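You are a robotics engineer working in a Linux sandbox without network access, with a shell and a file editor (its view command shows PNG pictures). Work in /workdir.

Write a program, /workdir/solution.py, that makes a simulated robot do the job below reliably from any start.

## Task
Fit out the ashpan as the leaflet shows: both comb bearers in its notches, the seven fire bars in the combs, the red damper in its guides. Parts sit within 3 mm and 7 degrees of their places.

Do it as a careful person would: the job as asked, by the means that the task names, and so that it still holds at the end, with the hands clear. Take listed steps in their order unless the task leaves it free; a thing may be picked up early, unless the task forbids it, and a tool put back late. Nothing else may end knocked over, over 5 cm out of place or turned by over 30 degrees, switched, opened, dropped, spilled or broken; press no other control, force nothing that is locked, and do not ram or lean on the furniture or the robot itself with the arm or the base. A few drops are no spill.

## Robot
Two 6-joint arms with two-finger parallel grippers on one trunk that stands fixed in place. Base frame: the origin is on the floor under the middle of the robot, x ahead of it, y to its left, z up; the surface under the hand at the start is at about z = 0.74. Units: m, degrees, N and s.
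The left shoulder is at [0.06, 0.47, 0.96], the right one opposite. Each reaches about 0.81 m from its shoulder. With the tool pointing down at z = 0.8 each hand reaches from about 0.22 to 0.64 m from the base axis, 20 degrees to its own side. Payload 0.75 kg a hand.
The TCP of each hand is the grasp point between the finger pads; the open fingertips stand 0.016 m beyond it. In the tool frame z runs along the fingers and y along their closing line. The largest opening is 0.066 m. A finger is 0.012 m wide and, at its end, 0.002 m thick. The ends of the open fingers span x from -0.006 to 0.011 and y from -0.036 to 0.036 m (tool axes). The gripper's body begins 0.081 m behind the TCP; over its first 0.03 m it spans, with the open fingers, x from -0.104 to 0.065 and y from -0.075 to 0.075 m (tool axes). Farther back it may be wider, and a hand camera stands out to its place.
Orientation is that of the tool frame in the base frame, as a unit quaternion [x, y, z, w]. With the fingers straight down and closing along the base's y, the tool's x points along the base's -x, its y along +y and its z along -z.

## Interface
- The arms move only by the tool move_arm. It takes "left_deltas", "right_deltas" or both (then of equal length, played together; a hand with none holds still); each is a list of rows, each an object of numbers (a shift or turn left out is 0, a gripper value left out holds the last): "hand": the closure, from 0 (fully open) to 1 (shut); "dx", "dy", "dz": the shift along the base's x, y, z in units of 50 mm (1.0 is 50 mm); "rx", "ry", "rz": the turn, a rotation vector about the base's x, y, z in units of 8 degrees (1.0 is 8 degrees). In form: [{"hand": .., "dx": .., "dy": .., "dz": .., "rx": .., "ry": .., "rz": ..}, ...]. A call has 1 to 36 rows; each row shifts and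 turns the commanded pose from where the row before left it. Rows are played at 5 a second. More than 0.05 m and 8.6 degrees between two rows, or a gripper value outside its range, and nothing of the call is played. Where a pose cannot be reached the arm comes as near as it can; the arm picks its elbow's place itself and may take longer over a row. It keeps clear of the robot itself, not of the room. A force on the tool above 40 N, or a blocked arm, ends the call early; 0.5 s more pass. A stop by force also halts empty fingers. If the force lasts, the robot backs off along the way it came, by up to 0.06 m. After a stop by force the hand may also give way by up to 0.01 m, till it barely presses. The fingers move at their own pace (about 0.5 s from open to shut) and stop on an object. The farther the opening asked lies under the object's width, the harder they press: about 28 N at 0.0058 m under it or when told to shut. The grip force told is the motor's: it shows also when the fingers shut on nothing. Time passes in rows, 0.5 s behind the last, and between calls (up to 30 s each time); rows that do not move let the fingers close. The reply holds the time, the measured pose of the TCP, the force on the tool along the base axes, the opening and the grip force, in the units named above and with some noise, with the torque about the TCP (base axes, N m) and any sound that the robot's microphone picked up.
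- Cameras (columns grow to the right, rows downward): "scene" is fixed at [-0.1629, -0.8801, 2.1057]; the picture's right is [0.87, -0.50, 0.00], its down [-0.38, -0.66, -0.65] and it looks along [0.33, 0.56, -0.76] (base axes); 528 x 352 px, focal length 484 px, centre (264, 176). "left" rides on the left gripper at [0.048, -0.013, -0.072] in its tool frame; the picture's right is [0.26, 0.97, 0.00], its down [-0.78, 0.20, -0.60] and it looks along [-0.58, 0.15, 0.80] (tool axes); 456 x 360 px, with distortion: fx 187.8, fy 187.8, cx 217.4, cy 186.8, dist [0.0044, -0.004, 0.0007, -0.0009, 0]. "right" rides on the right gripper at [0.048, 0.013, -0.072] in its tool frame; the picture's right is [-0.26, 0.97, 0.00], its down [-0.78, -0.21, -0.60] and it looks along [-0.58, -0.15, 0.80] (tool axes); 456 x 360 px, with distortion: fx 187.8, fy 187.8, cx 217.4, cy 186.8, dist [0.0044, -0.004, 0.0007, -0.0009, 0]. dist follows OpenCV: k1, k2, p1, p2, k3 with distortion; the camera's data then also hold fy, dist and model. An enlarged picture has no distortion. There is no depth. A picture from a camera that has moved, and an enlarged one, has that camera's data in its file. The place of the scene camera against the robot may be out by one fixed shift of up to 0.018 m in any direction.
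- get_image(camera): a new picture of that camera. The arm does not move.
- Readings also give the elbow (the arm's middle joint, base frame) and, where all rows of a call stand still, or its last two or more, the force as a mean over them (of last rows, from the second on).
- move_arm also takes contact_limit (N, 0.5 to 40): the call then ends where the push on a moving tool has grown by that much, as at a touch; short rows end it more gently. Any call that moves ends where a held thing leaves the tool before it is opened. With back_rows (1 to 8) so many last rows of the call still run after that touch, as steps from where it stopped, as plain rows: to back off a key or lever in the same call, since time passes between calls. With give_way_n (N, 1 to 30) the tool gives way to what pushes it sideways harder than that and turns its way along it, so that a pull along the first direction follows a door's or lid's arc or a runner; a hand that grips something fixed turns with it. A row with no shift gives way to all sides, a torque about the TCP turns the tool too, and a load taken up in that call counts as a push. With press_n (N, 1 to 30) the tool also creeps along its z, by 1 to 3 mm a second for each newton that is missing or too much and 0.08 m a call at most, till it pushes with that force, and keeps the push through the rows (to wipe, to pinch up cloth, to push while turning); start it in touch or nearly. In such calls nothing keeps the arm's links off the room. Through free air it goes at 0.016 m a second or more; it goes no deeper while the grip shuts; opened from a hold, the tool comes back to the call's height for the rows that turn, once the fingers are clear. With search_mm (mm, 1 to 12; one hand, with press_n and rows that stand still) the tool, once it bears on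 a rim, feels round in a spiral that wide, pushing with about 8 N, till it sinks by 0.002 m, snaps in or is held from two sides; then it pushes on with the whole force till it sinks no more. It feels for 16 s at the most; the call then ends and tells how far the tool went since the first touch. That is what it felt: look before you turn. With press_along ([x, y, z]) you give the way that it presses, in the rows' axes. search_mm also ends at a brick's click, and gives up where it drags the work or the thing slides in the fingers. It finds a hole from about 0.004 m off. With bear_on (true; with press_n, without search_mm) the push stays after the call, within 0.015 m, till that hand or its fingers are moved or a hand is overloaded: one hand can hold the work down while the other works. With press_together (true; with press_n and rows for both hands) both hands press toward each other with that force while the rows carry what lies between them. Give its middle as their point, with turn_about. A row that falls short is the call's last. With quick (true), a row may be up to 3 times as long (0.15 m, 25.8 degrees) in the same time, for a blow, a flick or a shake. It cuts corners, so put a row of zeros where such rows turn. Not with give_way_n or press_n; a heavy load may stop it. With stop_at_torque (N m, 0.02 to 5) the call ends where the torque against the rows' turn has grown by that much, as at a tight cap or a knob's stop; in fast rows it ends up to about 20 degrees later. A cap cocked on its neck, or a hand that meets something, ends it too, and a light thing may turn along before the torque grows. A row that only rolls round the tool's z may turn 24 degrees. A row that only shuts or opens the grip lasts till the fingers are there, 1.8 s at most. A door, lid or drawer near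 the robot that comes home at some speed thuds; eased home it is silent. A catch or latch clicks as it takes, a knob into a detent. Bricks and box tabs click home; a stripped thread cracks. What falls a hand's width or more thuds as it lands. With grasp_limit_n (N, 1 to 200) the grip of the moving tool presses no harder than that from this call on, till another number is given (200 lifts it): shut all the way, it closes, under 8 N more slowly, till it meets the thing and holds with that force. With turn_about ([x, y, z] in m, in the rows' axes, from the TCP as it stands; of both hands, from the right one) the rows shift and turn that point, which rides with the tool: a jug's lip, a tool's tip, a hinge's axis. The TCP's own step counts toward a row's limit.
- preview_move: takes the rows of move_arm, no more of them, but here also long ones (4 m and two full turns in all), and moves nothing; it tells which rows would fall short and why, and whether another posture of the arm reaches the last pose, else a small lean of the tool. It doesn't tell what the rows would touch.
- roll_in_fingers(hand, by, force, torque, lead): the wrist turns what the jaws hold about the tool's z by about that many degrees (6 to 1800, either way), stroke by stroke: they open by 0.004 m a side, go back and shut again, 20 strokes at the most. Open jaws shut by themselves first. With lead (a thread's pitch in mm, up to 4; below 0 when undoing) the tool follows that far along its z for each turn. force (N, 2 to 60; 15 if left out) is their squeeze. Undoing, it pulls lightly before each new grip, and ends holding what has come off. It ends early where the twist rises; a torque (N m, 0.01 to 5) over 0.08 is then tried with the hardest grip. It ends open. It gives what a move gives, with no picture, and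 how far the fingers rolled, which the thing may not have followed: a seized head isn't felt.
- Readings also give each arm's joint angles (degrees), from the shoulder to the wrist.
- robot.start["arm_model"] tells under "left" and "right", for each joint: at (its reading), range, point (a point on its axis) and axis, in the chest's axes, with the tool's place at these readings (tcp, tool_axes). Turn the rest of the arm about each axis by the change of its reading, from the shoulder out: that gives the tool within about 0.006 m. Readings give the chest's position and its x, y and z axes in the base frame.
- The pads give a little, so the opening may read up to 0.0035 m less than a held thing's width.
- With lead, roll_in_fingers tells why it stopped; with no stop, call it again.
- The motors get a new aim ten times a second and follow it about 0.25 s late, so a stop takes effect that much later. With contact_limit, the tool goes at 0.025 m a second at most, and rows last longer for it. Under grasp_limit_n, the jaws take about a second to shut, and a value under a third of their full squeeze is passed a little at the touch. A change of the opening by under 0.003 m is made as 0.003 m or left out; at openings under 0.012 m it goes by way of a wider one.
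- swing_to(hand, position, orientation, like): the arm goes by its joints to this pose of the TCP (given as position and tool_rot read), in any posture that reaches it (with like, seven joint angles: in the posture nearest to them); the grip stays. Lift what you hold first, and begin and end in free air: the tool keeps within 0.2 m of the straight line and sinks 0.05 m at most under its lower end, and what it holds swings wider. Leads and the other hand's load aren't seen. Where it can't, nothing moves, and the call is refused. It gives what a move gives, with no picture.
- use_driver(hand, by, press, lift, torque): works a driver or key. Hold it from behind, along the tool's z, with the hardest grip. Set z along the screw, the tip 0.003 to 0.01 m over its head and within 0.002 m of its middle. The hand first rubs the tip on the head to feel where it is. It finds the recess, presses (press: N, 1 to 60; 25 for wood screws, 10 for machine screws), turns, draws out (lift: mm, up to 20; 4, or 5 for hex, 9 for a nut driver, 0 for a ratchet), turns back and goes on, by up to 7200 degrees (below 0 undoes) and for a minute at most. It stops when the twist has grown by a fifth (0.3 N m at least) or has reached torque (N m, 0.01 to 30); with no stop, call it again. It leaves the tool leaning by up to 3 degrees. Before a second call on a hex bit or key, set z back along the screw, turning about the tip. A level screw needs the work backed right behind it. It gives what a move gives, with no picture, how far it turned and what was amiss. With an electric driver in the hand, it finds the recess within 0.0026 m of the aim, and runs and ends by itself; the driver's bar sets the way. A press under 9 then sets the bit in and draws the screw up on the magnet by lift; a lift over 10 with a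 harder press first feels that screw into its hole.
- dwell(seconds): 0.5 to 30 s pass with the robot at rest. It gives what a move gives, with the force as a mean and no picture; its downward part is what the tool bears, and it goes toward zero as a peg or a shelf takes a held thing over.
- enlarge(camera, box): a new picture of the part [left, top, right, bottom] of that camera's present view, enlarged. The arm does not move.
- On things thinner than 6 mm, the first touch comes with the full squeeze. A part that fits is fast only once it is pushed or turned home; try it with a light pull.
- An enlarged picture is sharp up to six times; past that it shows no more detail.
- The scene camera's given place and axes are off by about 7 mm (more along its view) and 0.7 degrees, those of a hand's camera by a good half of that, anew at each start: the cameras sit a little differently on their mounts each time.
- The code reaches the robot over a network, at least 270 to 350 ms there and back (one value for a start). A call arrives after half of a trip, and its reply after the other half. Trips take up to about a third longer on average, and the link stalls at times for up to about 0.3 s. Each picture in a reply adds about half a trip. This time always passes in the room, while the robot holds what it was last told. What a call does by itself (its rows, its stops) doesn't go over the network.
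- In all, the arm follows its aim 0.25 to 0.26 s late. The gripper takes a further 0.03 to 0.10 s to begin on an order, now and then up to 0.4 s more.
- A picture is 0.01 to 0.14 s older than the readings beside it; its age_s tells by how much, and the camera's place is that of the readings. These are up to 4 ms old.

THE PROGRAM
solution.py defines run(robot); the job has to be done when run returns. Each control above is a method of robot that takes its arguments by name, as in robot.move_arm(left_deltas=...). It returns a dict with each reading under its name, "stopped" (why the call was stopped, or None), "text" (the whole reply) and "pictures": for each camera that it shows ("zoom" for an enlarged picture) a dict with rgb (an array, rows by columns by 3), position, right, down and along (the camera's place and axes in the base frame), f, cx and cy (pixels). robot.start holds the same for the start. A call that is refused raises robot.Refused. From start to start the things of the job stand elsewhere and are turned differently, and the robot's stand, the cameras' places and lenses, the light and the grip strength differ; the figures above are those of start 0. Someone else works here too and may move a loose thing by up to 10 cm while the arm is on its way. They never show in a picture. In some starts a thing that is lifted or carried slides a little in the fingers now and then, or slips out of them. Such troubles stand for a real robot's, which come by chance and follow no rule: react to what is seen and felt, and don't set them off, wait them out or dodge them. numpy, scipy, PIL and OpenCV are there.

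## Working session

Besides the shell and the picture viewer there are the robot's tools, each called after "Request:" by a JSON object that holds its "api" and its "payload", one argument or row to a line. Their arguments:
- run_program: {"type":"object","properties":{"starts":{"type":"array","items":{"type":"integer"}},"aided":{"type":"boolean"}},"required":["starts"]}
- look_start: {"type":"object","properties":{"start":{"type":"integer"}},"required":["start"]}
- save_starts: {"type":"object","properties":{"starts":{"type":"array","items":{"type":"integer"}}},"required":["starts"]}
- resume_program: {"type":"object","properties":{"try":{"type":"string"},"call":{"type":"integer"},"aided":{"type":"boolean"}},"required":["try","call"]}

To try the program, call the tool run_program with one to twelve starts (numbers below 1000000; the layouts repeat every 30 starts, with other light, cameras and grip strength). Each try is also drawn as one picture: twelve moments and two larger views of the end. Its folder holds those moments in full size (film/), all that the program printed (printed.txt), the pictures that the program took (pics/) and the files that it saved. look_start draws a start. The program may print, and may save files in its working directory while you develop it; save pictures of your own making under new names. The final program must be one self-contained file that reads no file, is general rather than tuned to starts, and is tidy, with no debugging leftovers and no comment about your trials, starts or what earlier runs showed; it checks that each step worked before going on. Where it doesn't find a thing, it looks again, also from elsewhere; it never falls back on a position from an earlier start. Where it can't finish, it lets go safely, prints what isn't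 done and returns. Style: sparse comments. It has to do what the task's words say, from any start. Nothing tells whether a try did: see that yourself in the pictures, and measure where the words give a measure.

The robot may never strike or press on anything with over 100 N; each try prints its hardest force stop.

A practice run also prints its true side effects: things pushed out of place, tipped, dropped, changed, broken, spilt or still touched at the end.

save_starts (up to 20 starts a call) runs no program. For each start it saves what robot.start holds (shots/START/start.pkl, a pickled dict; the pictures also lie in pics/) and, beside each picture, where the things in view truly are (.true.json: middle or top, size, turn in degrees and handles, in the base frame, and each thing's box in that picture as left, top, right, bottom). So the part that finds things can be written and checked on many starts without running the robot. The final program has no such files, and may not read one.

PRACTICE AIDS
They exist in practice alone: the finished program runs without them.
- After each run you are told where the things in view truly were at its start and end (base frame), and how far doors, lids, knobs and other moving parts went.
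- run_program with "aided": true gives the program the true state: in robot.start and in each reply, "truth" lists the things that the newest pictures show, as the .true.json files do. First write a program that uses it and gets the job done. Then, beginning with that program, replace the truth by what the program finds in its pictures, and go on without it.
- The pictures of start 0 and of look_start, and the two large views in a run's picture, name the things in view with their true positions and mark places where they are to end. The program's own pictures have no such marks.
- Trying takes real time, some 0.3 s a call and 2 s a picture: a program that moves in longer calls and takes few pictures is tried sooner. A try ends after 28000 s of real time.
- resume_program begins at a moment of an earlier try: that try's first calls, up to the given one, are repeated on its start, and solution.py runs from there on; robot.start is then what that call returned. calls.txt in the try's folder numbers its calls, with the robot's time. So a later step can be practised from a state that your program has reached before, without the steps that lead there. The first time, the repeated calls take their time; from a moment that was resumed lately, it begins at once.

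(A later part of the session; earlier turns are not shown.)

```bash
cd /workdir && ls -la . lib runs && wc -l lib/* && cat mk.sh
```

```text
.:
total 257972
drwxr-xr-x  9 agent agent      4096 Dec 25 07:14 .
drwxr-xr-x 22 root  root       4096 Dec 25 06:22 ..
-rw-r--r--  1 agent agent       701 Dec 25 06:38 an1.py
-rw-r--r--  1 agent agent      1484 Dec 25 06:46 an2.py
-rw-r--r--  1 agent agent 263910110 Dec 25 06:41 ba2.pkl
-rw-r--r--  1 agent agent     38956 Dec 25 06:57 cal1.pkl
-rw-r--r--  1 agent agent      1330 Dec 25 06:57 cal1.py
-rw-r--r--  1 agent agent      2491 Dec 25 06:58 cal2.py
-rw-r--r--  1 agent agent      1007 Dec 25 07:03 chk1.py
-rw-r--r--  1 agent agent      5461 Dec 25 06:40 dev_ba.py
-rw-r--r--  1 agent agent      3745 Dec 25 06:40 dev_ba2.py
-rw-r--r--  1 agent agent       614 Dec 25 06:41 dev_ba3.py
-rw-r--r--  1 agent agent      7867 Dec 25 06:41 dev_cad.py
-rw-r--r--  1 agent agent      1609 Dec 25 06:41 dev_rect.py
-rw-r--r--  1 agent agent      1015 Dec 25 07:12 devlog.py
-rw-r--r--  1 agent agent      1777 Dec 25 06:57 fing1.py
-rw-r--r--  1 agent agent      5304 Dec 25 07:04 fing2.py
drwxr-xr-x  2 agent agent      4096 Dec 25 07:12 lib
-rwxr-xr-x  1 agent agent       153 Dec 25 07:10 mk.sh
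-rw-r--r--  1 agent agent       854 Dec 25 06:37 mont.py
drwxr-xr-x  2 agent agent      4096 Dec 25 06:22 pics
drwxr-xr-x 12 agent agent      4096 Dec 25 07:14 runs
drwxr-xr-x 32 agent agent      4096 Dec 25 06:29 shots
-rw-r--r--  1 agent agent     35341 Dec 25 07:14 sol.py
-rw-r--r--  1 agent agent     37534 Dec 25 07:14 solution.py
drwxr-xr-x  2 agent agent      4096 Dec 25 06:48 src
drwxr-xr-x  3 agent agent      4096 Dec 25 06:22 start0
-rw-r--r--  1 agent agent      1623 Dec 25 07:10 t_ekf.py
-rw-r--r--  1 agent agent       715 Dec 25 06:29 tools_layouts.py
drwxr-xr-x  2 agent agent      4096 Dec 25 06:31 v
-rw-r--r--  1 agent agent      1178 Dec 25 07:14 x_servo.py
-rw-r--r--  1 agent agent      1131 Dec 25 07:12 x_survey.py

lib:
total 52
drwxr-xr-x 2 agent agent  4096 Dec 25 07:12 .
drwxr-xr-x 9 agent agent  4096 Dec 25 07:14 ..
-rw-r--r-- 1 agent agent  8596 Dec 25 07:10 a_geom.py
-rw-r--r-- 1 agent agent 11509 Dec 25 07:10 b_belief.py
-rw-r--r-- 1 agent agent  8418 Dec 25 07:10 c_arm.py
-rw-r--r-- 1 agent agent  3742 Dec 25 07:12 d_rig.py
-rw-r--r-- 1 agent agent  3076 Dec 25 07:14 e_route.py

runs:
total 48
drwxr-xr-x 12 agent agent 4096 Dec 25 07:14 .
drwxr-xr-x  9 agent agent 4096 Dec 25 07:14 ..
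drwxr-xr-x  3 agent agent 4096 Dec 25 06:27 002_start1
drwxr-xr-x  4 agent agent 4096 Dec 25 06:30 004_start4
drwxr-xr-x  4 agent agent 4096 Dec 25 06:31 005_start4
drwxr-xr-x  4 agent agent 4096 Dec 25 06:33 006_start4
drwxr-xr-x  4 agent agent 4096 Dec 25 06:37 007_start4
drwxr-xr-x  4 agent agent 4096 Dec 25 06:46 008_start4
drwxr-xr-x  4 agent agent 4096 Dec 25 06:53 009_start4
drwxr-xr-x  4 agent agent 4096 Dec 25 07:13 010_start0
drwxr-xr-x  4 agent agent 4096 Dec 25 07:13 010_start18
drwxr-xr-x  4 agent agent 4096 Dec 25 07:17 011_start0
  199 lib/a_geom.py
  227 lib/b_belief.py
  177 lib/c_arm.py
   83 lib/d_rig.py
   60 lib/e_route.py
  746 total
#!/bin/bash
# mk.sh [extra files] : builds sol.py (library only) and solution.py
cd /workdir; cat lib/[a-z]_*.py > sol.py; cat sol.py "$@" > solution.py
```

```bash
cd /workdir && cat lib/a_geom.py lib/b_belief.py
```

```text
"""Fit out the ashpan: two comb bearers, seven fire bars, then the damper.

Models of the parts are matched to the edges in the hand cameras' pictures. One Kalman filter holds the
places of all things and the errors of both arms, so every look also calibrates the arm that took it.
"""
import itertools

import cv2
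import numpy as np
from scipy.ndimage import maximum_filter1d
from scipy.optimize import linear_sum_assignment
from scipy.spatial import ConvexHull, cKDTree
from scipy.spatial.transform import Rotation

MM, DEG = 0.001, np.pi / 180
TABLE = 0.74
RANDOM = np.random.default_rng(0)


class Setback(Exception):
    """A step did not work; the job takes a new look and plans again."""


# ---------------------------------------------------------------- poses

def pose(shift=(0, 0, 0), turn=(0, 0, 0)):
    T = np.eye(4)
    T[:3, :3] = cv2.Rodrigues(np.array(turn, float))[0]
    T[:3, 3] = shift
    return T


def invert(T):
    out = np.eye(4)
    out[:3, :3], out[:3, 3] = T[:3, :3].T, -T[:3, :3].T @ T[:3, 3]
    return out


def apply(T, points):
    return points @ T[:3, :3].T + T[:3, 3]


def raised(T, height):
    return pose((0, 0, height)) @ T


def step_between(A, B):
    """Shift and rotation vector, in the outer axes, that take pose A to pose B."""
    return np.r_[B[:3, 3] - A[:3, 3], Rotation.from_matrix(B[:3, :3] @ A[:3, :3].T).as_rotvec()]


def adjoint(T):
    R, out = T[:3, :3], np.zeros((6, 6))
    out[:3, :3] = out[3:, 3:] = R
    out[:3, 3:] = np.cross(T[:3, 3], R.T).T
    return out


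def unit(v):
    return v / np.maximum(np.linalg.norm(v, axis=-1, keepdims=True), 1e-12)


def spread(shift, turn):
    """Standard deviations of a pose, from millimetres and degrees."""
    return np.r_[np.ones(3) * shift * MM, np.ones(3) * turn * DEG]


# ---------------------------------------------------------------- shapes, as unions of convex pieces in mm

class Shape:
    def __init__(self, pieces, spacing=2 * MM):
        self.pieces = [np.array(p, float) * MM for p in pieces]
        planes, lines = [], []
        for v in self.pieces:
            faces = ConvexHull(v).equations
            faces = faces[np.unique(faces.round(5), axis=0, return_index=True)[1]]
            on = np.abs(v @ faces[:, :3].T + faces[:, 3]) < 1e-7
            planes.append(faces)
            lines += [(v[i], v[j]) for i, j in itertools.combinations(range(len(v)), 2) if (on[i] & on[j]).sum() > 1]
        most = max(map(len, planes))
        self.planes = np.array([np.vstack([f] + [f[:1]] * (most - len(f))) for f in planes])
        self.low, self.high = np.vstack(self.pieces).min(0), np.vstack(self.pieces).max(0)
        self.sample_edges(lines, spacing)

    def sample_edges(self, lines, spacing):
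        around = (np.arange(24)[:, None] + 0.37) * np.pi / 12
        rows = []
        for k, (a, b) in enumerate(lines):
            n = max(1, round(np.linalg.norm(b - a) / spacing))
            along = unit(b - a)
            across = unit(np.cross(along, (0.3, 0.5, 0.8)))
            ring = 0.05 * MM * (np.cos(around) * across + np.sin(around) * np.cross(along, across))
            points = a + (np.arange(n)[:, None] + 0.5) / n * (b - a)
            solid = (self.distance((points[:, None] + ring).reshape(-1, 3)) < 1e-9).reshape(n, 24).sum(1)
            rows += [np.r_[p, (b - a) / n, k, s] for p, s in zip(points, solid) if s < 24 and abs(s - 12) > 1]
        rows = np.array(rows)
        rows = rows[np.sort(np.unique(rows[:, :3].round(4), axis=0, return_index=True)[1])]
        self.points, self.steps, self.line, self.convex = rows[:, :3], rows[:, 3:6], rows[:, 6], rows[:, 7] < 12
        self.rank = np.arange(len(rows)) * 0.618034 % 1
        self.cloud = np.vstack([self.points[self.convex][::2]] + self.pieces)

    def distance(self, points):
        return (self.planes[:, :, :3] @ points.T + self.planes[:, :, 3:]).max(1).min(0)

    def cast(self, origin, rays):
        """How far along each ray the shape is met, in ray lengths."""
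        out = np.full(len(rays), np.inf)
        with np.errstate(all='ignore'):
            a, b = (self.low - origin) / rays, (self.high - origin) / rays
            near = np.minimum(a, b).max(1) <= np.maximum(a, b).min(1)
            slope = self.planes[:, :, :3] @ rays[near].T
            t = -(self.planes[:, :, :3] @ origin + self.planes[:, :, 3])[:, :, None] / slope
        enter, leave = np.where(slope < 0, t, -np.inf).max(1), np.where(slope >= 0, t, np.inf).min(1)
        out[near] = np.where((enter < leave) & (enter > 0), enter, np.inf).min(0)
        return out


def clearance(first, second, limit):
    """Least distance, up to limit, between two lists of (shape, pose)."""
    for (a, A), (b, B) in itertools.product(first, second):
        centres = apply(A, (a.low + a.high) / 2) - apply(B, (b.low + b.high) / 2)
        if np.linalg.norm(centres) - (np.linalg.norm(a.high - a.low) + np.linalg.norm(b.high - b.low)) / 2 > limit:
            continue
        for mover, solid, T in ((a, b, invert(B) @ A), (b, a, invert(A) @ B)):
            points = apply(T, mover.cloud)
            points = points[((points > solid.low - limit) & (points < solid.high + limit)).all(1)]
            if len(points):
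                limit = min(limit, solid.distance(points).min())
    return limit


def box(x0, x1, y0, y1, z0, z1):
    return np.array(list(itertools.product((x0, x1), (y0, y1), (z0, z1))), float)


def slab_xz(outline, y0, y1):
    return np.array([(x, y, z) for x, z in outline for y in (y0, y1)], float)


def slab_yz(outline, x0, x1):
    return np.array([(x, y, z) for y, z in outline for x in (x0, x1)], float)


def mirrored(pieces, axis):
    return pieces + [p * np.where(np.arange(3) == axis, -1, 1) for p in pieces]


def teeth(slots, end, floor, top, narrow, wide):
    """Outlines of the teeth that stand between tapered slots."""
    feet = [-end] + [s + d for s in slots for d in (-narrow, narrow)] + [end]
    tops = [-end] + [s + d for s in slots for d in (-wide, wide)] + [end]
    return [[(feet[i], floor), (feet[i + 1], floor), (tops[i + 1], top), (tops[i], top)] for i in range(0, len(feet), 2)]


def pan_pieces():
    side = [box(78.2, 81, -91, 91, 0, 40), box(48.2, 78.2, -91, -88.2, 12, 38.6),
            box(58, 66, -95.6, -91, 3.8, 42), box(51, 66, -98.1, -95.6, 3.8, 43.5)]
    side += mirrored([slab_yz([(69.8, 40), (91, 40), (91, 50), (71.2, 50), (69.8, 48.3)], 78.2, 81)], 1)
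    side.append(slab_yz([(s * y, z) for y, z in ((60.2, 40), (60.2, 48.3), (58.8, 50)) for s in (-1, 1)], 78.2, 81))
    return mirrored(side, 0) + [box(-78.2, 78.2, -88.2, 88.2, 0, 3), box(-78.2, 78.2, 88.2, 91, 0, 50),
                                box(-78.2, 78.2, -91, -88.2, 0, 12), box(-78.2, 78.2, -91, -88.2, 38.6, 50),
                                box(-66, 66, -98.1, -91, 0, 3.8)]


def bar_pieces():
    outlines = [(85, 0), (85, 15)], [(60, 15), (57, 22.5), (28.5, 26.6), (3, 28)]
    return [[(a * x, b * (6 - z / 7), -z) for x, z in o for a in (-1, 1) for b in (-1, 1)] for o in outlines]


def bearer_pieces():
    back = [box(-88, 88, -4, 4, -14.5, -9), slab_xz([(-76.8, -14.5), (76.8, -14.5), (72.6, -25), (-72.6, -25)], -4, 4)]
    return back + [slab_xz(t, -4, 4) for t in teeth(range(-63, 64, 21), 88, -9, 0, 4.5, 6.9)]


def damper_pieces():
    plate = [(s * x, z) for x, z in ((57, -24), (57, -64), (53.5, -68)) for s in (-1, 1)]
    return [slab_xz(plate, -1.5, 1.5), box(-16, 16, -1.5, 1.5, -24, 0)]


def rack_pieces():
    rail = [box(62, 70, -78, 78, 8, 22)] + [slab_yz(t, 62, 70) for t in teeth(range(-66, 67, 33), 78, 22, 28, 4.2, 6.2)]
    return mirrored(rail, 0) + [box(-76, 76, -80, 80, 0, 8)]


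def finger_pieces(side):
    wedge = [(x, y, 16) for x in (-1.2, 8.6) for y in (0, 1.8)] + [(x, y, -34) for x in (-19.1, 18.7) for y in (5, 23.8)]
    return [np.array(wedge) * (1, side, 1)]


SHAPES = {'pan': Shape(pan_pieces()), 'rack': Shape(rack_pieces()), 'bar': Shape(bar_pieces()),
          'bearer': Shape(bearer_pieces()), 'damper': Shape(damper_pieces())}
FINGERS = {s: Shape(finger_pieces(s)) for s in (-1, 1)}
KNUCKLES = {s: Shape([slab_xz([(12, -26), (21, -38), (23, -50), (23, -81), (-24, -81), (-24, -48), (-16, -26)],
                              5 * s, 25 * s)], 4 * MM) for s in (-1, 1)}
PALM = Shape([box(-28, 28, -75, 75, -112, -81), box(28, 70, -25, 25, -102, -70), box(-115, -25, -25, 25, -162, -98),
              box(-30, 30, -30, 30, -225, -112)], 4 * MM)
FOREARM = Shape([box(-25, 300, -32, 32, -25, 25)], 8 * MM)
UPPER_ARM = Shape([box(-25, 75, -35, 35, -25, 320)], 8 * MM)
TIP = np.array([3.7, 0, 16]) * MM


# ---------------------------------------------------------------- what is known, and how well

class Belief:
    """Kalman filter over the errors of all frames, six values to a frame."""
    SIZE = 6 * 40

    def __init__(self):
        self.frames = []
        self.P = np.zeros((self.SIZE, self.SIZE))

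    def update(self, A, S, H, found):
        """Take in a pose error `found` with prior covariance S, information H and Jacobian A."""
        PA = self.P @ A.T
        change = PA @ np.linalg.solve(S, found)
        self.P -= PA @ np.linalg.solve(np.eye(6) + H @ S, H) @ PA.T
        self.P = (self.P + self.P.T) / 2
        for frame in self.frames:
            frame.nudge(change[frame.slot])


class Frame:
    def __init__(self, belief, parent, local, sigma):
        self.belief, self.slot = belief, slice(6 * len(belief.frames), 6 * len(belief.frames) + 6)
        belief.frames.append(self)
        self.reset(parent, local, sigma)

    def reset(self, parent, local, sigma):
        self.parent, self.local = parent, local
        self.belief.P[self.slot] = self.belief.P[:, self.slot] = 0
        self.loosen(sigma)

    def loosen(self, sigma, axes=np.eye(6)):
        self.belief.P[self.slot, self.slot] += (axes * sigma ** 2) @ axes.T

    def nudge(self, change):
        self.local = self.local @ pose(change[:3], change[3:])

    def pose(self):
        return self.parent.pose() @ self.local if self.parent else self.local

    def twists(self):
        return adjoint(self.pose())

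    def jacobian(self):
        J = self.parent.jacobian() if self.parent else np.zeros((6, Belief.SIZE))
        J[:, self.slot] += self.twists()
        return J

    def against(self, other):
        """Jacobian of this frame's error against another frame, in its own axes."""
        return adjoint(invert(self.pose())) @ (self.jacobian() - (other.jacobian() if other else 0))

    def doubt(self, other):
        A = self.against(other)
        return np.sqrt(np.diag(A @ self.belief.P @ A.T))

    def attach(self, parent):
        """Go with another parent from now on, keeping the pose and what is known about it."""
        A = np.eye(Belief.SIZE)
        A[self.slot] = self.against(parent)
        self.belief.P = A @ self.belief.P @ A.T
        self.parent, self.local = parent, invert(parent.pose()) @ self.pose() if parent else self.pose()


class Thing(Frame):
    def __init__(self, belief, kind):
        super().__init__(belief, None, np.eye(4), np.zeros(6))
        self.kind, self.shape = kind, SHAPES[kind]
        self.known = False
        self.seat = None

    def solid(self):
        return self.shape, self.pose()


# ---------------------------------------------------------------- pictures

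class Picture:
    def __init__(self, data):
        self.f, self.centre = data['f'], np.array([data['cx'], data['cy']])
        rgb = data['rgb']
        if 'dist' in data:
            K = np.array([[self.f, 0, data['cx'] - 0.5], [0, data['fy'], data['cy'] - 0.5], [0, 0, 1]])
            maps = cv2.initUndistortRectifyMap(K, np.array(data['dist']), None, K, rgb.shape[1::-1], cv2.CV_32FC1)
            rgb = cv2.remap(rgb, *maps, cv2.INTER_CUBIC, borderMode=cv2.BORDER_REPLICATE)
        self.rgb = rgb
        self.size = np.array(rgb.shape[1::-1])
        self.smooth = cv2.GaussianBlur(rgb.astype(np.float32), (0, 0), 0.7)
        self.log = cv2.GaussianBlur(np.log(rgb.astype(np.float32) + 25), (0, 0), 0.9)
        self.free = np.ones(rgb.shape[:2], bool)
        self.told = pose(data['position'], Rotation.from_matrix(
            np.array([data['right'], data['down'], data['along']]).T).as_rotvec())

    def project(self, points):
        return points[..., :2] / np.maximum(points[..., 2:], MM) * self.f + self.centre

    def shows(self, points, masked=True):
        u = self.project(points)
        ok = (points[:, 2] > 0.02) & ((u > 4) & (u < self.size - 4)).all(1)
        if masked:
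            ok[ok] = self.free[u[ok, 1].astype(int), u[ok, 0].astype(int)]
        return ok

    def mask(self, solids, margin):
        """Mark as hidden what these solids, given in the camera's frame, cover."""
        cover = np.zeros(self.free.shape, np.uint8)
        for shape, T in solids:
            for piece in shape.pieces:
                v = apply(T, piece)
                cuts = [a + (b - a) * (a[2] - 5 * MM) / (a[2] - b[2])
                        for a in v[v[:, 2] > 5 * MM] for b in v[v[:, 2] <= 5 * MM]]
                if (v[:, 2] > 5 * MM).any():
                    corners = self.project(np.vstack([v[v[:, 2] > 5 * MM]] + cuts))
                    cv2.fillConvexPoly(cover, cv2.convexHull(corners.astype(np.int32)), 1)
        self.free = cv2.dilate(cover, np.ones((2 * margin + 1,) * 2, np.uint8)) == 0

    def gradients(self, image, u, normal, reach, outward):
        """Contrast across and along each edge point, at the offsets -reach..reach along its normal."""
        across = np.arange(-reach - 1, reach + 2)[None, :, None, None] * normal[:, None, None]
        along = np.array([-1.5, 0, 1.5])[:, None] * (normal[:, ::-1] * (1, -1))[:, None, None]
        at = (u[:, None, None] + across + along - 0.5).astype(np.float32)
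        values = cv2.remap(image, at.reshape(len(u), -1, 2), None, cv2.INTER_LINEAR, borderMode=cv2.BORDER_REPLICATE)
        values = values.reshape(*at.shape[:3], 3)
        rise = (values[:, 2:] - values[:, :-2]).mean(2) / 2
        if outward:
            rise = np.maximum(rise, 0)
        return np.linalg.norm(rise, axis=-1), np.linalg.norm(values[:, 1:-1, 2] - values[:, 1:-1, 0], axis=-1) / 3


class Edges:
    """The edge points of some solids that a picture should show, kept in the axes of one frame."""

    def __init__(self, picture, seen_from, solids, others, outline=False):
        """solids are given in that frame, others in the camera's; seen_from is the frame's pose in the camera's."""
        self.picture, self.outline = picture, outline
        blockers = [(s, invert(T)) for s, T in others + [(s, seen_from @ T) for s, T in solids]]
        parts = []
        for k, (shape, T) in enumerate(solids):
            P, D = apply(seen_from @ T, shape.points), shape.steps @ (seen_from @ T)[:3, :3].T
            length = np.linalg.norm(picture.project(P + D) - picture.project(P), axis=1)
            keep = np.flatnonzero(picture.shows(P, not outline) & (shape.rank < length / 2.5))
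            if outline:
                keep = keep[shape.points[keep, 2] > -22 * MM]
                side = unit(np.cross(D, P))[keep] * 0.2 * MM
                own = invert(seen_from @ T)
                hits = [np.isfinite(shape.cast(own[:3, 3], (P[keep] + s * side) @ own[:3, :3].T)) for s in (1, -1)]
                D[keep[hits[1]]] *= -1
                keep = keep[hits[0] != hits[1]]
            for blocker, B in blockers:
                keep = keep[blocker.cast(B[:3, 3], P[keep] @ B[:3, :3].T) > 0.998]
            parts.append(np.c_[apply(T, shape.points[keep]), D[keep] @ seen_from[:3, :3], shape.line[keep] + 1000 * k,
                               shape.convex[keep]])
        rows = np.vstack(parts)
        self.points, self.along, self.convex = rows[:, :3], unit(rows[:, 3:6]), rows[:, 7] > 0
        self.line = np.unique(rows[:, 6], return_inverse=True)[1]
        self.count = len(rows)

    def linearize(self, T):
        """Pixels, normals and the Jacobian of the offsets along them by the frame's error."""
        P = apply(T, self.points)
        u = self.picture.project(P)
        tangent = unit(self.picture.project(P + self.along @ T[:3, :3].T * 1e-4) - u)
        normal = tangent[:, ::-1] * (-1, 1)
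        g = np.c_[normal, -(normal * P[:, :2]).sum(1) / P[:, 2]] * (self.picture.f / P[:, 2:]) @ T[:3, :3]
        return u, normal, np.c_[g, np.cross(self.points, g)]

    def search(self, T, S):
        """The error, within the covariance S, that puts most points on edges."""
        pick = RANDOM.permutation(self.count)[:400]
        u, normal, J = (a[pick] for a in self.linearize(T))
        sigma = np.percentile(np.sqrt(((J @ S) * J).sum(1)), 90)
        if sigma < 0.8:
            return np.zeros(6)
        reach = int(min(45, 3.5 * sigma + 3))
        across, along = self.picture.gradients(self.picture.log, u, normal, reach, self.outline)
        peaks = np.maximum(0, across ** 2 - 6 * along ** 2) / (across ** 2 + 0.03 ** 2)
        peaks *= across >= maximum_filter1d(across, 3, axis=1)
        L = np.linalg.cholesky(S)
        J = J @ L
        tries = RANDOM.normal(size=(2000, 6)) * RANDOM.uniform(0.3, 1.5, (2000, 1))
        for blur in [b for b in (6, 4, 3, 2, 1.4) if b < sigma] + [1]:
            reward = np.max([np.roll(peaks, k, 1) * np.exp(-0.5 * (k / blur) ** 2)
                             for k in range(-int(2 * blur), int(2 * blur) + 1)], 0)
            reward -= reward.mean(1, keepdims=True)
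            reward[:, [0, -1]] = 0
            jitter = np.linalg.cholesky(np.linalg.inv(6 * J.T @ J / len(J) / blur ** 2 + 4 * np.eye(6)))
            for _ in range(3):
                offsets = np.clip(np.rint(tries @ J.T + reach), 0, 2 * reach).astype(int)
                merit = reward[np.arange(len(J)), offsets].mean(1) - 0.003 * (tries ** 2).sum(1)
                best = tries[np.argsort(-merit)[:40]]
                tries = np.vstack([best, np.repeat(best, 10, 0) + RANDOM.normal(size=(400, 6)) @ jitter.T])
        return L @ tries[0]

    def match(self, u, normal, radius):
        """Offset of the nearest clear edge from each point, and its quality from 0 to 1."""
        reach = int(radius) + 2
        across, along = self.picture.gradients(self.picture.smooth, u, normal, reach, self.outline)
        before, mid, after = across[:, :-2], across[:, 1:-1], across[:, 2:]
        peak = (mid >= after) & (mid > before) & (mid > 2.5 * along[:, 1:-1]) & (mid > 2.5)
        offset = np.arange(1 - reach, reach) + 0.5 * (before - after) / np.minimum(before - 2 * mid + after, -1e-6)
        quality = peak * mid / (mid + 5) * np.maximum(0, 1 - (offset / radius) ** 2) ** 2
        best = np.arange(len(u)), quality.argmax(1)
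        return np.where(quality[best] > 0, offset[best], 0), quality[best]

    def crowded(self, u, normal):
        """Points with another edge so close beside them that the two blur together."""
        a, b = cKDTree(u).query_pairs(5, output_type='ndarray').T
        apart = np.abs(((u[a] - u[b]) * normal[a]).sum(1))
        close = (np.abs((normal[a] * normal[b]).sum(1)) > 0.9) & (apart > 0.3) & (apart < 3)
        return np.isin(np.arange(len(u)), np.r_[a[close], b[close]])

    def fit(self, T, S):
        """Returns the frame's error, the information on it and how well the picture supports it."""
        found, prior = self.search(T, S), np.linalg.inv(S)
        crowded = self.crowded(*self.linearize(T)[:2])
        for radius in (3, 2.5, 2, 1.5, 1.5):
            u, normal, J = self.linearize(T @ pose(found[:3], found[3:]))
            offset, quality = self.match(u, normal, radius)
            weight = quality * np.where(crowded, 1, 6)
            weight /= 1 + np.bincount(self.line, weight)[self.line] * np.where(crowded, 0.5, 0.15) ** 2
            H = J.T @ (J * weight[:, None])
            found = np.linalg.solve(prior + H, H @ found + J.T @ (weight * offset))
        self.quality, self.alone = quality, ~crowded
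        weight = np.where(self.convex, 1, 0.2) * np.where(crowded, 0.5, 1)
        return found, H, np.average(np.minimum(1, quality / 0.4), weights=weight)
```

```bash
cd /workdir && cat lib/c_arm.py lib/d_rig.py
```

```text
# ---------------------------------------------------------------- arms

UPPER, OFFSET, FORE, HAND = 0.3, 0.06, 0.3, 0.2
TOOL_AXES = pose((HAND, 0, 0), (0, np.pi / 2, 0))
MOUNTS = {'left': pose((0.0481, -0.0128, -0.0717), (-0.5433, -0.4187, 1.2633)),
          'right': pose((0.0481, 0.0128, -0.0717), (-0.4479, -0.5826, 1.7585))}
JOINT_AXES = (2, 1, 1, 0, 1, 0)
WIDEST = 0.066
MASSES = {'bar': 0.1, 'bearer': 0.1, 'damper': 0.05}


def joint_frames(q):
    """The frame of each joint and of the tool, from the shoulder."""
    shifts = (0, 0, 0), (0, 0, 0), (OFFSET, 0, UPPER), (0, 0, 0), (FORE, 0, 0), (0, 0, 0)
    frames = [np.eye(4)]
    for shift, axis, angle in zip(shifts, JOINT_AXES, q - np.array([0, 0, np.pi / 2, 0, 0, 0])):
        frames.append(frames[-1] @ pose(shift, np.eye(3)[axis] * angle))
    return frames[1:] + [frames[-1] @ TOOL_AXES]


def joint_twists(frames, about):
    axes = np.array([F[:3, k] for F, k in zip(frames, JOINT_AXES)])
    return np.vstack([np.cross(axes, about - np.array([F[:3, 3] for F in frames[:6]])).T, axes.T])


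def joint_angles(T):
    """Angles that put the tool at T from the shoulder, elbow up; out of reach the arm is straight."""
    W = T @ invert(TOOL_AXES)
    x, y, z = W[:3, 3]
    upper, crank = np.hypot(UPPER, OFFSET), np.arctan2(OFFSET, UPPER)
    bend = np.arccos(np.clip((x * x + y * y + z * z - upper ** 2 - FORE ** 2) / (2 * upper * FORE), -1, 1))
    lift = np.arctan2(np.hypot(x, y), z) - np.arctan2(FORE * np.sin(bend), upper + FORE * np.cos(bend))
    swing = np.arctan2(y, x)
    M = (pose(turn=(0, np.pi / 2 - lift - bend, 0)) @ pose(turn=(0, 0, -swing)) @ W)[:3, :3]
    return np.array([swing, lift - crank, bend + crank, np.arctan2(M[1, 0], -M[2, 0]),
                     np.arccos(np.clip(M[0, 0], -1, 1)), np.arctan2(M[0, 1], M[0, 2])])


class Joints(Frame):
    """The chain from shoulder to tool; its six errors are the offsets of the joint readings."""

    def __init__(self, belief, parent):
        super().__init__(belief, parent, None, np.array([0.7, 1, 1, 2, 2.5, 2.5]) * DEG)
        self.q, self.offset = np.zeros(6), np.zeros(6)

    def nudge(self, change):
        self.offset = self.offset + change

    def frames(self, q):
        base = self.parent.pose()
        return [base @ F for F in joint_frames(q + self.offset)]

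    def pose(self):
        return self.frames(self.q)[-1]

    def twists(self):
        return joint_twists(self.frames(self.q), np.zeros(3))


class Lag:
    """Learns how far each joint stays behind its command, through weight and friction."""
    BAND = np.array([0.4, 0.8, 0.42, 0.25, 0.3, 0.3]) * DEG
    GIVE = np.array([0, -0.115, -0.12, -0.8, -0.8, 0]) * DEG
    CREEP_TIME = 12

    def __init__(self):
        self.gain = np.c_[np.zeros(6), self.GIVE, self.BAND]
        self.P = np.array([np.diag(s ** 2) for s in np.c_[0.3 * self.BAND, 0.2 * self.GIVE, 0.25 * self.BAND]])

    @staticmethod
    def terms(q, way, load):
        frames = joint_frames(q)
        masses = ((2, 0.93, apply(frames[1], np.array([0.02, 0, 0.2]))), (3, 0.8, apply(frames[2], np.array([0.15, 0, 0]))),
                  (6, 1.15, apply(frames[6], np.array([-0.008, 0, -0.125]))), (6, load, frames[6][:3, 3]))
        torque = sum(-9.81 * m * joint_twists(frames, at)[2] * (np.arange(6) < n) for n, m, at in masses)
        return np.c_[np.ones(6), torque, way]

    def way(self, speed):
        return np.clip(speed * self.CREEP_TIME / self.BAND, -1, 1)

    def command(self, q, way, load):
        return q + (self.gain * self.terms(q, way, load)).sum(1)

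    def learn(self, goal, reached, way, load, travel):
        terms = self.terms(goal, way, load)
        for j in range(6):
            drift = self.BAND[j] * min(0.12, 0.03 + travel)
            self.P[j] += np.diag([drift, 0, drift / 2]) ** 2
            if abs(way[j]) > 0.9:
                pull = self.P[j] @ terms[j]
                K = pull / (terms[j] @ pull + (0.06 * self.BAND[j]) ** 2)
                self.gain[j] += K * np.clip(goal[j] - reached[j], -self.BAND[j], self.BAND[j])
                self.P[j] -= np.outer(K, pull)


class Arm:
    LOW = np.array([-100, -60, 27, -120, 15, -168]) * DEG
    HIGH = np.array([100, 66, 165, 120, 120, 168]) * DEG

    def __init__(self, belief, start, side):
        self.side, self.sign = side, 1 if side == 'left' else -1
        self.mirror = np.array([-self.sign, 1, 1, -self.sign, 1, -self.sign])
        self.shoulder = pose(np.add(start['arm_model'][side]['point'][1], start['chest position']))
        self.joints = Joints(belief, Frame(belief, None, self.shoulder, spread(8, 0.3)))
        self.tool = Frame(belief, self.joints, np.eye(4), spread((0.5, 0.5, 1), 0.1))
        self.camera = Frame(belief, self.tool, MOUNTS[side], spread(4, 0.4))
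        self.lag, self.bias = Lag(), np.zeros(3)
        self.commanded = self.held = None
        self.read(start)

    def read(self, reply):
        """Joint angles from all readings together, which is finer than any one of them."""
        q = np.delete(reply[self.side + '_joint angles'], 2) * self.mirror * DEG
        told = pose(reply[self.side + '_position'] - self.bias, Rotation.from_quat(reply[self.side + '_tool_rot']).as_rotvec())
        told, frames = invert(self.shoulder) @ told, joint_frames(q)
        J = joint_twists(frames, frames[-1][:3, 3]) / spread(0.15, 0.07)[:, None]
        miss = step_between(frames[-1], told) / spread(0.15, 0.07)
        self.joints.q = q + np.linalg.solve(J.T @ J + np.eye(6) / (0.05 * DEG) ** 2, J.T @ miss)
        self.gap = reply[self.side + '_finger_gap']

    def read_picture(self, picture):
        told = invert(self.shoulder) @ picture.told @ invert(MOUNTS[self.side])
        self.bias += 0.2 * np.clip(self.nominal(self.joints.q)[:3, 3] - (self.shoulder @ told)[:3, 3], -MM / 2, MM / 2)
        self.joints.q = joint_angles(told)

    def nominal(self, q):
        return self.shoulder @ joint_frames(q)[-1]

    def pose_at(self, q):
        return self.joints.frames(q)[-1] @ self.tool.local

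    def solve(self, T):
        return joint_angles(invert(self.joints.parent.local) @ T @ invert(self.tool.local)) - self.joints.offset

    def allows(self, q, margin=0):
        stretch = q[2] + self.joints.offset[2] > self.LOW[2] + margin
        return stretch and (q > self.LOW + margin - (0, 0, 1, 0, 0, 0)).all() and (q < self.HIGH - margin).all()

    def load(self):
        return MASSES[self.held.kind] if self.held else 0

    def solids(self, q=None, gap=None):
        frames = self.joints.frames(self.joints.q if q is None else q)
        hand = hand_solids(frames[-1] @ self.tool.local, self.gap if gap is None else gap)
        return hand + [(FOREARM, frames[3]), (UPPER_ARM, frames[1])]

    def rows_to(self, q):
        goal = self.nominal(q)
        step = step_between(self.commanded, goal) / spread(50, 8)
        n = int(max(np.linalg.norm(step[:3]) / 0.98, np.linalg.norm(step[3:]) / 1.05)) + 1
        self.commanded = goal
        return [dict(zip(('dx', 'dy', 'dz', 'rx', 'ry', 'rz'), map(float, step / n)))] * n

    def rows(self, path, pace):
        """Rows along a path of joint angles, eased in and out, that push each joint through its friction."""
        path = np.array([self.joints.q] + list(path))
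        poses = [self.nominal(q) for q in path]
        steps = np.array([step_between(A, B) for A, B in zip(poses, poses[1:])])
        cost = np.maximum(np.linalg.norm(steps[:, :3], axis=1) / pace,
                          np.linalg.norm(steps[:, 3:], axis=1) / min(7.5 * DEG, 6 * pace))
        arc = np.r_[0, np.cumsum(cost + 1e-9)]
        count = int(arc[-1]) + 3
        speed = np.minimum(1, np.minimum(np.arange(1, count + 1) / 2, (np.arange(count, 0, -1) - 0.4) / 2.6))
        marks = np.cumsum(speed) / speed.sum() * arc[-1]
        stops = np.array([np.interp(marks, arc, joint) for joint in path.T]).T
        rows = []
        for before, q in zip(np.vstack([path[:1], stops]), stops):
            way = self.lag.way((q - before) * 5)
            rows += self.rows_to(self.lag.command(q, way, self.load()))
        self.aim = stops[-1], way, np.abs(path[-1] - path[0]).max()
        return rows + [{}, {}] + self.rows_to(self.lag.command(stops[-1], np.zeros(6), self.load()))


def hand_solids(T, gap):
    return [(part[s], T @ pose((0, s * gap / 2, 0))) for part in (FINGERS, KNUCKLES) for s in (-1, 1)] + [(PALM, T)]


# ---------------------------------------------------------------- the robot as a whole

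class Rig:
    """Moves the arms and keeps the belief in line with the pictures."""
    SLACK = np.diag(spread(0.15, 0.1) ** 2)

    def __init__(self, robot):
        self.robot, self.belief = robot, Belief()
        self.arms = [Arm(self.belief, robot.start, side) for side in ('left', 'right')]
        self.things, self.backdrop = [], []

    def other(self, arm):
        return self.arms[arm is self.arms[0]]

    def read(self, reply):
        for arm in self.arms:
            arm.read(reply)
        return reply

    def take_command(self, arm):
        """Rows count from the last command, so give one outright at the start and after a stop."""
        q = arm.lag.command(arm.joints.q, np.zeros(6), arm.load())
        T = arm.nominal(q)
        self.read(self.robot.swing_to(hand=arm.side, position=T[:3, 3].tolist(),
                                      orientation=Rotation.from_matrix(T[:3, :3]).as_quat().tolist(),
                                      like=np.insert(q * arm.mirror / DEG, 2, 0).tolist()))
        arm.commanded = T

    def play(self, rows):
        count = max(map(len, rows.values()))
        for i in range(0, count, 36):
            deltas = {arm.side + '_deltas': (r + [{}] * count)[i:min(i + 36, count)] for arm, r in rows.items()}
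            stopped = self.read(self.robot.move_arm(**deltas))['stopped']
            if stopped:
                for arm in rows:
                    arm.commanded = None
                raise Setback(f'a move was stopped: {stopped}')

    def follow(self, paths, pace=0.035, free=True):
        for arm in paths:
            if arm.commanded is None:
                self.take_command(arm)
        self.play({arm: arm.rows(path, pace) for arm, path in paths.items()})
        for arm in paths:
            goal, way, travel = arm.aim
            arm.joints.loosen(np.full(6, 0.04 * DEG * np.sqrt(travel)))
            if free:
                arm.lag.learn(goal, arm.joints.q, way, arm.load(), travel)

    def set_gap(self, arm, gap):
        self.play({arm: [{'hand': float(np.clip(1 - gap / WIDEST, 0, 1))}]})

    def snap(self, arm):
        picture = Picture(self.robot.get_image(camera=arm.side)['pictures'][arm.side])
        arm.read_picture(picture)
        picture.arm, picture.q = arm, arm.joints.q
        self.measure_fingers(picture, arm)
        own, view = arm.solids(), invert(arm.camera.pose())
        picture.mask([(s, view @ T) for s, T in own[:4] + own[5:] + self.other(arm).solids()], 4)
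        return picture

    def measure_fingers(self, picture, arm):
        if arm.held is None and arm.gap > 0.02:
            seen = invert(arm.camera.local)
            edges = Edges(picture, seen, hand_solids(np.eye(4), arm.gap)[:2], [], outline=True)
            self.measure(arm.tool, arm.camera, edges, 0.6)

    def edges(self, picture, thing, members=()):
        view, T = invert(picture.arm.camera.pose()), thing.pose()
        others = [(t.shape, view @ t.pose()) for t in self.things if t.known and t is not thing and t not in members]
        return Edges(picture, view @ T, [(thing.shape, np.eye(4))] + [(m.shape, invert(T) @ m.pose()) for m in members], others)

    def measure(self, frame, camera, edges, enough):
        """Fit the frame to the picture and take the result in if it has enough support."""
        A = frame.against(camera)
        S = A @ self.belief.P @ A.T + self.SLACK
        found, H, support = edges.fit(invert(camera.pose()) @ frame.pose(), S)
        self.last = support, found @ np.linalg.solve(S, found), edges.count
        if support >= enough:
            self.belief.update(A, S, H, found)
        return support
```

```bash
cd /workdir && cat lib/e_route.py devlog.py x_servo.py x_survey.py mont.py
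```

```text
    # ------------------------------------------------------------ keeping clear

    def room(self, arm, q, gap=None, skip=(), limit=0.03, other=True):
        """How far the arm and its load stay from the table, the known things and the other arm."""
        solids = arm.solids(q, gap)
        if arm.held:
            solids.append((arm.held.shape, arm.pose_at(q) @ arm.held.local))
        around = [t.solid() for t in self.things if t.known and t.parent is not arm.tool and t not in skip]
        limit = clearance(solids, around, min(limit, self.open_room(solids[:5] + solids[7:])))
        return clearance(solids, self.other(arm).solids(), limit + 0.02) - 0.02 if other else limit

    def open_room(self, solids):
        """Distance to the table and to the space behind the work, where the leaflet leans."""
        x, y, z = np.vstack([apply(T, np.vstack(shape.pieces)) for shape, T in solids]).T
        back = np.full(len(x), 0.56)
        for left, right, far in self.backdrop:
            back = np.where((y > right - 0.1) & (y < left + 0.1), np.maximum(back, far + 0.04), back)
        return min((z - TABLE).min(), (back + 0.45 * (z - TABLE) - x).min())

    def route(self, arm, goal, skip=()):
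        """A clear path of joint angles to the goal, or None."""
        start = arm.joints.q
        need = min(0.018, 0.8 * self.room(arm, start, skip=skip), 0.8 * self.room(arm, goal, skip=skip))
        moved = np.linalg.norm((arm.nominal(goal) - arm.nominal(start))[:3, 3]) / 0.015
        t = np.linspace(0, 1, int(max(6, moved, np.abs(goal - start).max() / (5 * DEG))) + 1)[1:, None]
        for back, fold in ((0, 0), (5, 1), (11, 4), (20, 13), (35, 30), (55, 50)):
            hump = np.minimum(1, 3.5 * np.minimum(t, 1 - t)) * np.array([0, -back, fold, 0, back - fold, 0]) * DEG
            path = start + t * (goal - start) + hump
            if all(self.room(arm, q, skip=skip) >= need for q in RANDOM.permutation(path)):
                return path
        return None

    def go(self, arm, goal, skip=()):
        path = self.route(arm, goal, skip)
        if path is None:
            raise Setback(f'the {arm.side} arm finds no clear way')
        self.follow({arm: path})


def facing(yaw, lean):
    """Tool orientation: the camera looks toward yaw, and a positive lean turns it further down."""
    return pose(turn=(0, 0, yaw)) @ pose(turn=(0, lean + np.pi, 0))


def viewpoint(arm, spot, distance, yaw, lean):
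    """Joint angles that show the spot in the part of the picture that the fingers leave free."""
    T = facing(yaw, lean)
    camera = T @ arm.camera.local
    T[:3, 3] = spot - apply(camera, distance * unit(np.array([0, -0.55, 1])))
    return arm.solve(T)


def straight(arm, goal):
    """Joint angles that take the tool to the pose along a straight line."""
    start = arm.tool.pose()
    step = step_between(start, goal)
    n = int(np.linalg.norm(step[:3]) / (4 * MM)) + 1
    return [arm.solve(pose(start[:3, 3] + t * step[:3], t * step[3:]) @ pose(-start[:3, 3]) @ start)
            for t in np.arange(1, n + 1) / n]


import pickle, time, traceback
np.set_printoptions(precision=2, suppress=True, linewidth=200)
class Spy:
    def __init__(s, robot):
        s.r, s.start, s.Refused, s.log = robot, robot.start, robot.Refused, [('start', {}, robot.start)]
    def __getattr__(s, name):
        def call(**k):
            try: out = getattr(s.r, name)(**k)
            except s.r.Refused as e:
                s.log.append((name, k, ('refused', str(e)))); print('REFUSED', name, e); raise
            keep = dict(out)
            if out.get('pictures'):
                keep['pictures'] = {c: {**p, 'rgb': cv2.imencode('.png', p['rgb'], [cv2.IMWRITE_PNG_COMPRESSION, 1])[1].tobytes()} for c, p in out['pictures'].items()}
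            s.log.append((name, k, keep)); return out
        return call
NOTES = []
_run = run
def run(robot):
    spy = Spy(robot)
    try: _run(spy)
    except Exception: traceback.print_exc()
    finally:
        if not getattr(robot, 'replay', False): pickle.dump((spy.log, NOTES), open('log.pkl', 'wb'))

def run(robot):
    rig=Rig(robot)
    follow=rig.follow
    def spy(paths,**k):
        g={a:a.lag.gain.copy() for a in paths}; q0={a:a.joints.q.copy() for a in paths}
        follow(paths,**k)
        for a in paths:
            goal,way,tr=a.aim; NOTES.append(('lag',a.side,goal,way,tr,a.joints.q.copy(),g[a],0,q0[a]))
            print(a.side[0],(goal-q0[a])/DEG,way.round(1),'err',(a.joints.q-goal)/DEG,step_between(a.nominal(goal),a.nominal(a.joints.q))[:3]/MM)
    rig.follow=spy
    L,R=rig.arms
    home=np.array([10,-5,105,0,75,0])*DEG
    rig.go(L,home*L.mirror)
    for p,yaw,lean in (((.44,-.02,.89),180,25),((.42,-.2,.89),170,20),((.40,0,.89),-90,30),((.35,-.1,.89),0,0)):
        T=facing(yaw*DEG,lean*DEG); T[:3,3]=p; q=R.solve(T); print('POSE',q/DEG,R.allows(q))
        if not R.allows(q): continue
        rig.go(R,q)
        for dz in (0,0,-.03,-.03,-.04,-.04,-.05,-.05,0,-.04,-.04,-.055):
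            rig.follow({R:straight(R,raised(T,dz))},pace=.007)
        q0=R.joints.q.copy(); rig.read(robot.dwell(seconds=5)); print('creep',(R.joints.q-q0)/DEG,step_between(R.nominal(q0),R.nominal(R.joints.q))[:3]/MM)
        rig.follow({R:straight(R,T)},pace=.015)

SURVEY = [(0.44, 0.07, 0.29, -5, -16), (0.45, 0.10, 0.26, 95, 15), (0.44, 0.17, 0.26, -100, -5), (0.54, 0.28, 0.28, -10, -12),
          (0.40, 0.30, 0.25, 110, 20), (0.30, 0.33, 0.28, -20, 10)]
def run(robot):
    rig=Rig(robot)
    follow=rig.follow
    def spy(paths,**k):
        g={a:a.lag.gain.copy() for a in paths}
        follow(paths,**k)
        for a in paths:
            goal,way,tr=a.aim; NOTES.append(('lag',a.side,goal,way,tr,a.joints.q.copy(),g[a],0))
            print(a.side[0],(goal/DEG).round(),way.round(1),(a.joints.q-goal)/DEG,step_between(a.nominal(goal),a.nominal(a.joints.q))[:3]/MM)
    rig.follow=spy
    L,R=rig.arms
    home=np.array([10,-5,105,0,75,0])*DEG
    rig.go(L,home*L.mirror); 
    for arm in (R,L):
        for i,(x,y,d,yaw,lean) in enumerate(SURVEY):
            q=viewpoint(arm,np.array([x,y*arm.sign,TABLE+.02]),d,yaw*DEG*arm.sign,lean*DEG)
            print(arm.allows(q),arm.pose_at(q)[:3,3])
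            if i==3: rig.set_gap(arm,.04)
            if i==4: rig.set_gap(arm,.066)
            rig.go(arm,q); rig.snap(arm); print('fingers',rig.last)
        rig.go(arm,home*arm.mirror)
import sys,pickle,cv2,numpy as np
def montage(ims,cols,path,labels=None):
    h=max(i.shape[0] for i in ims); w=max(i.shape[1] for i in ims)
    rows=(len(ims)+cols-1)//cols
    M=np.zeros((rows*h,cols*w,3),np.uint8)
    for k,i in enumerate(ims):
        i=np.ascontiguousarray(i[:,:,::-1]).copy()
        if labels is not None: cv2.putText(i,str(labels[k]),(5,18),0,0.55,(0,255,255),2)
        M[k//cols*h:k//cols*h+i.shape[0],k%cols*w:k%cols*w+i.shape[1]]=i
    cv2.imwrite(path,M)
if __name__=='__main__':
    log=pickle.load(open(sys.argv[1],'rb'))
    P=[l for l in log if l['kind']=='pic']
    idx=eval(sys.argv[2]); cols=int(sys.argv[3]); s=float(sys.argv[4]) if len(sys.argv)>4 else 1
    idx=[i for i in idx if i<len(P)]
    montage([cv2.resize(P[i]['pic']['rgb'],None,fx=s,fy=s,interpolation=cv2.INTER_CUBIC) for i in idx],cols,'v/a.png',idx)
```

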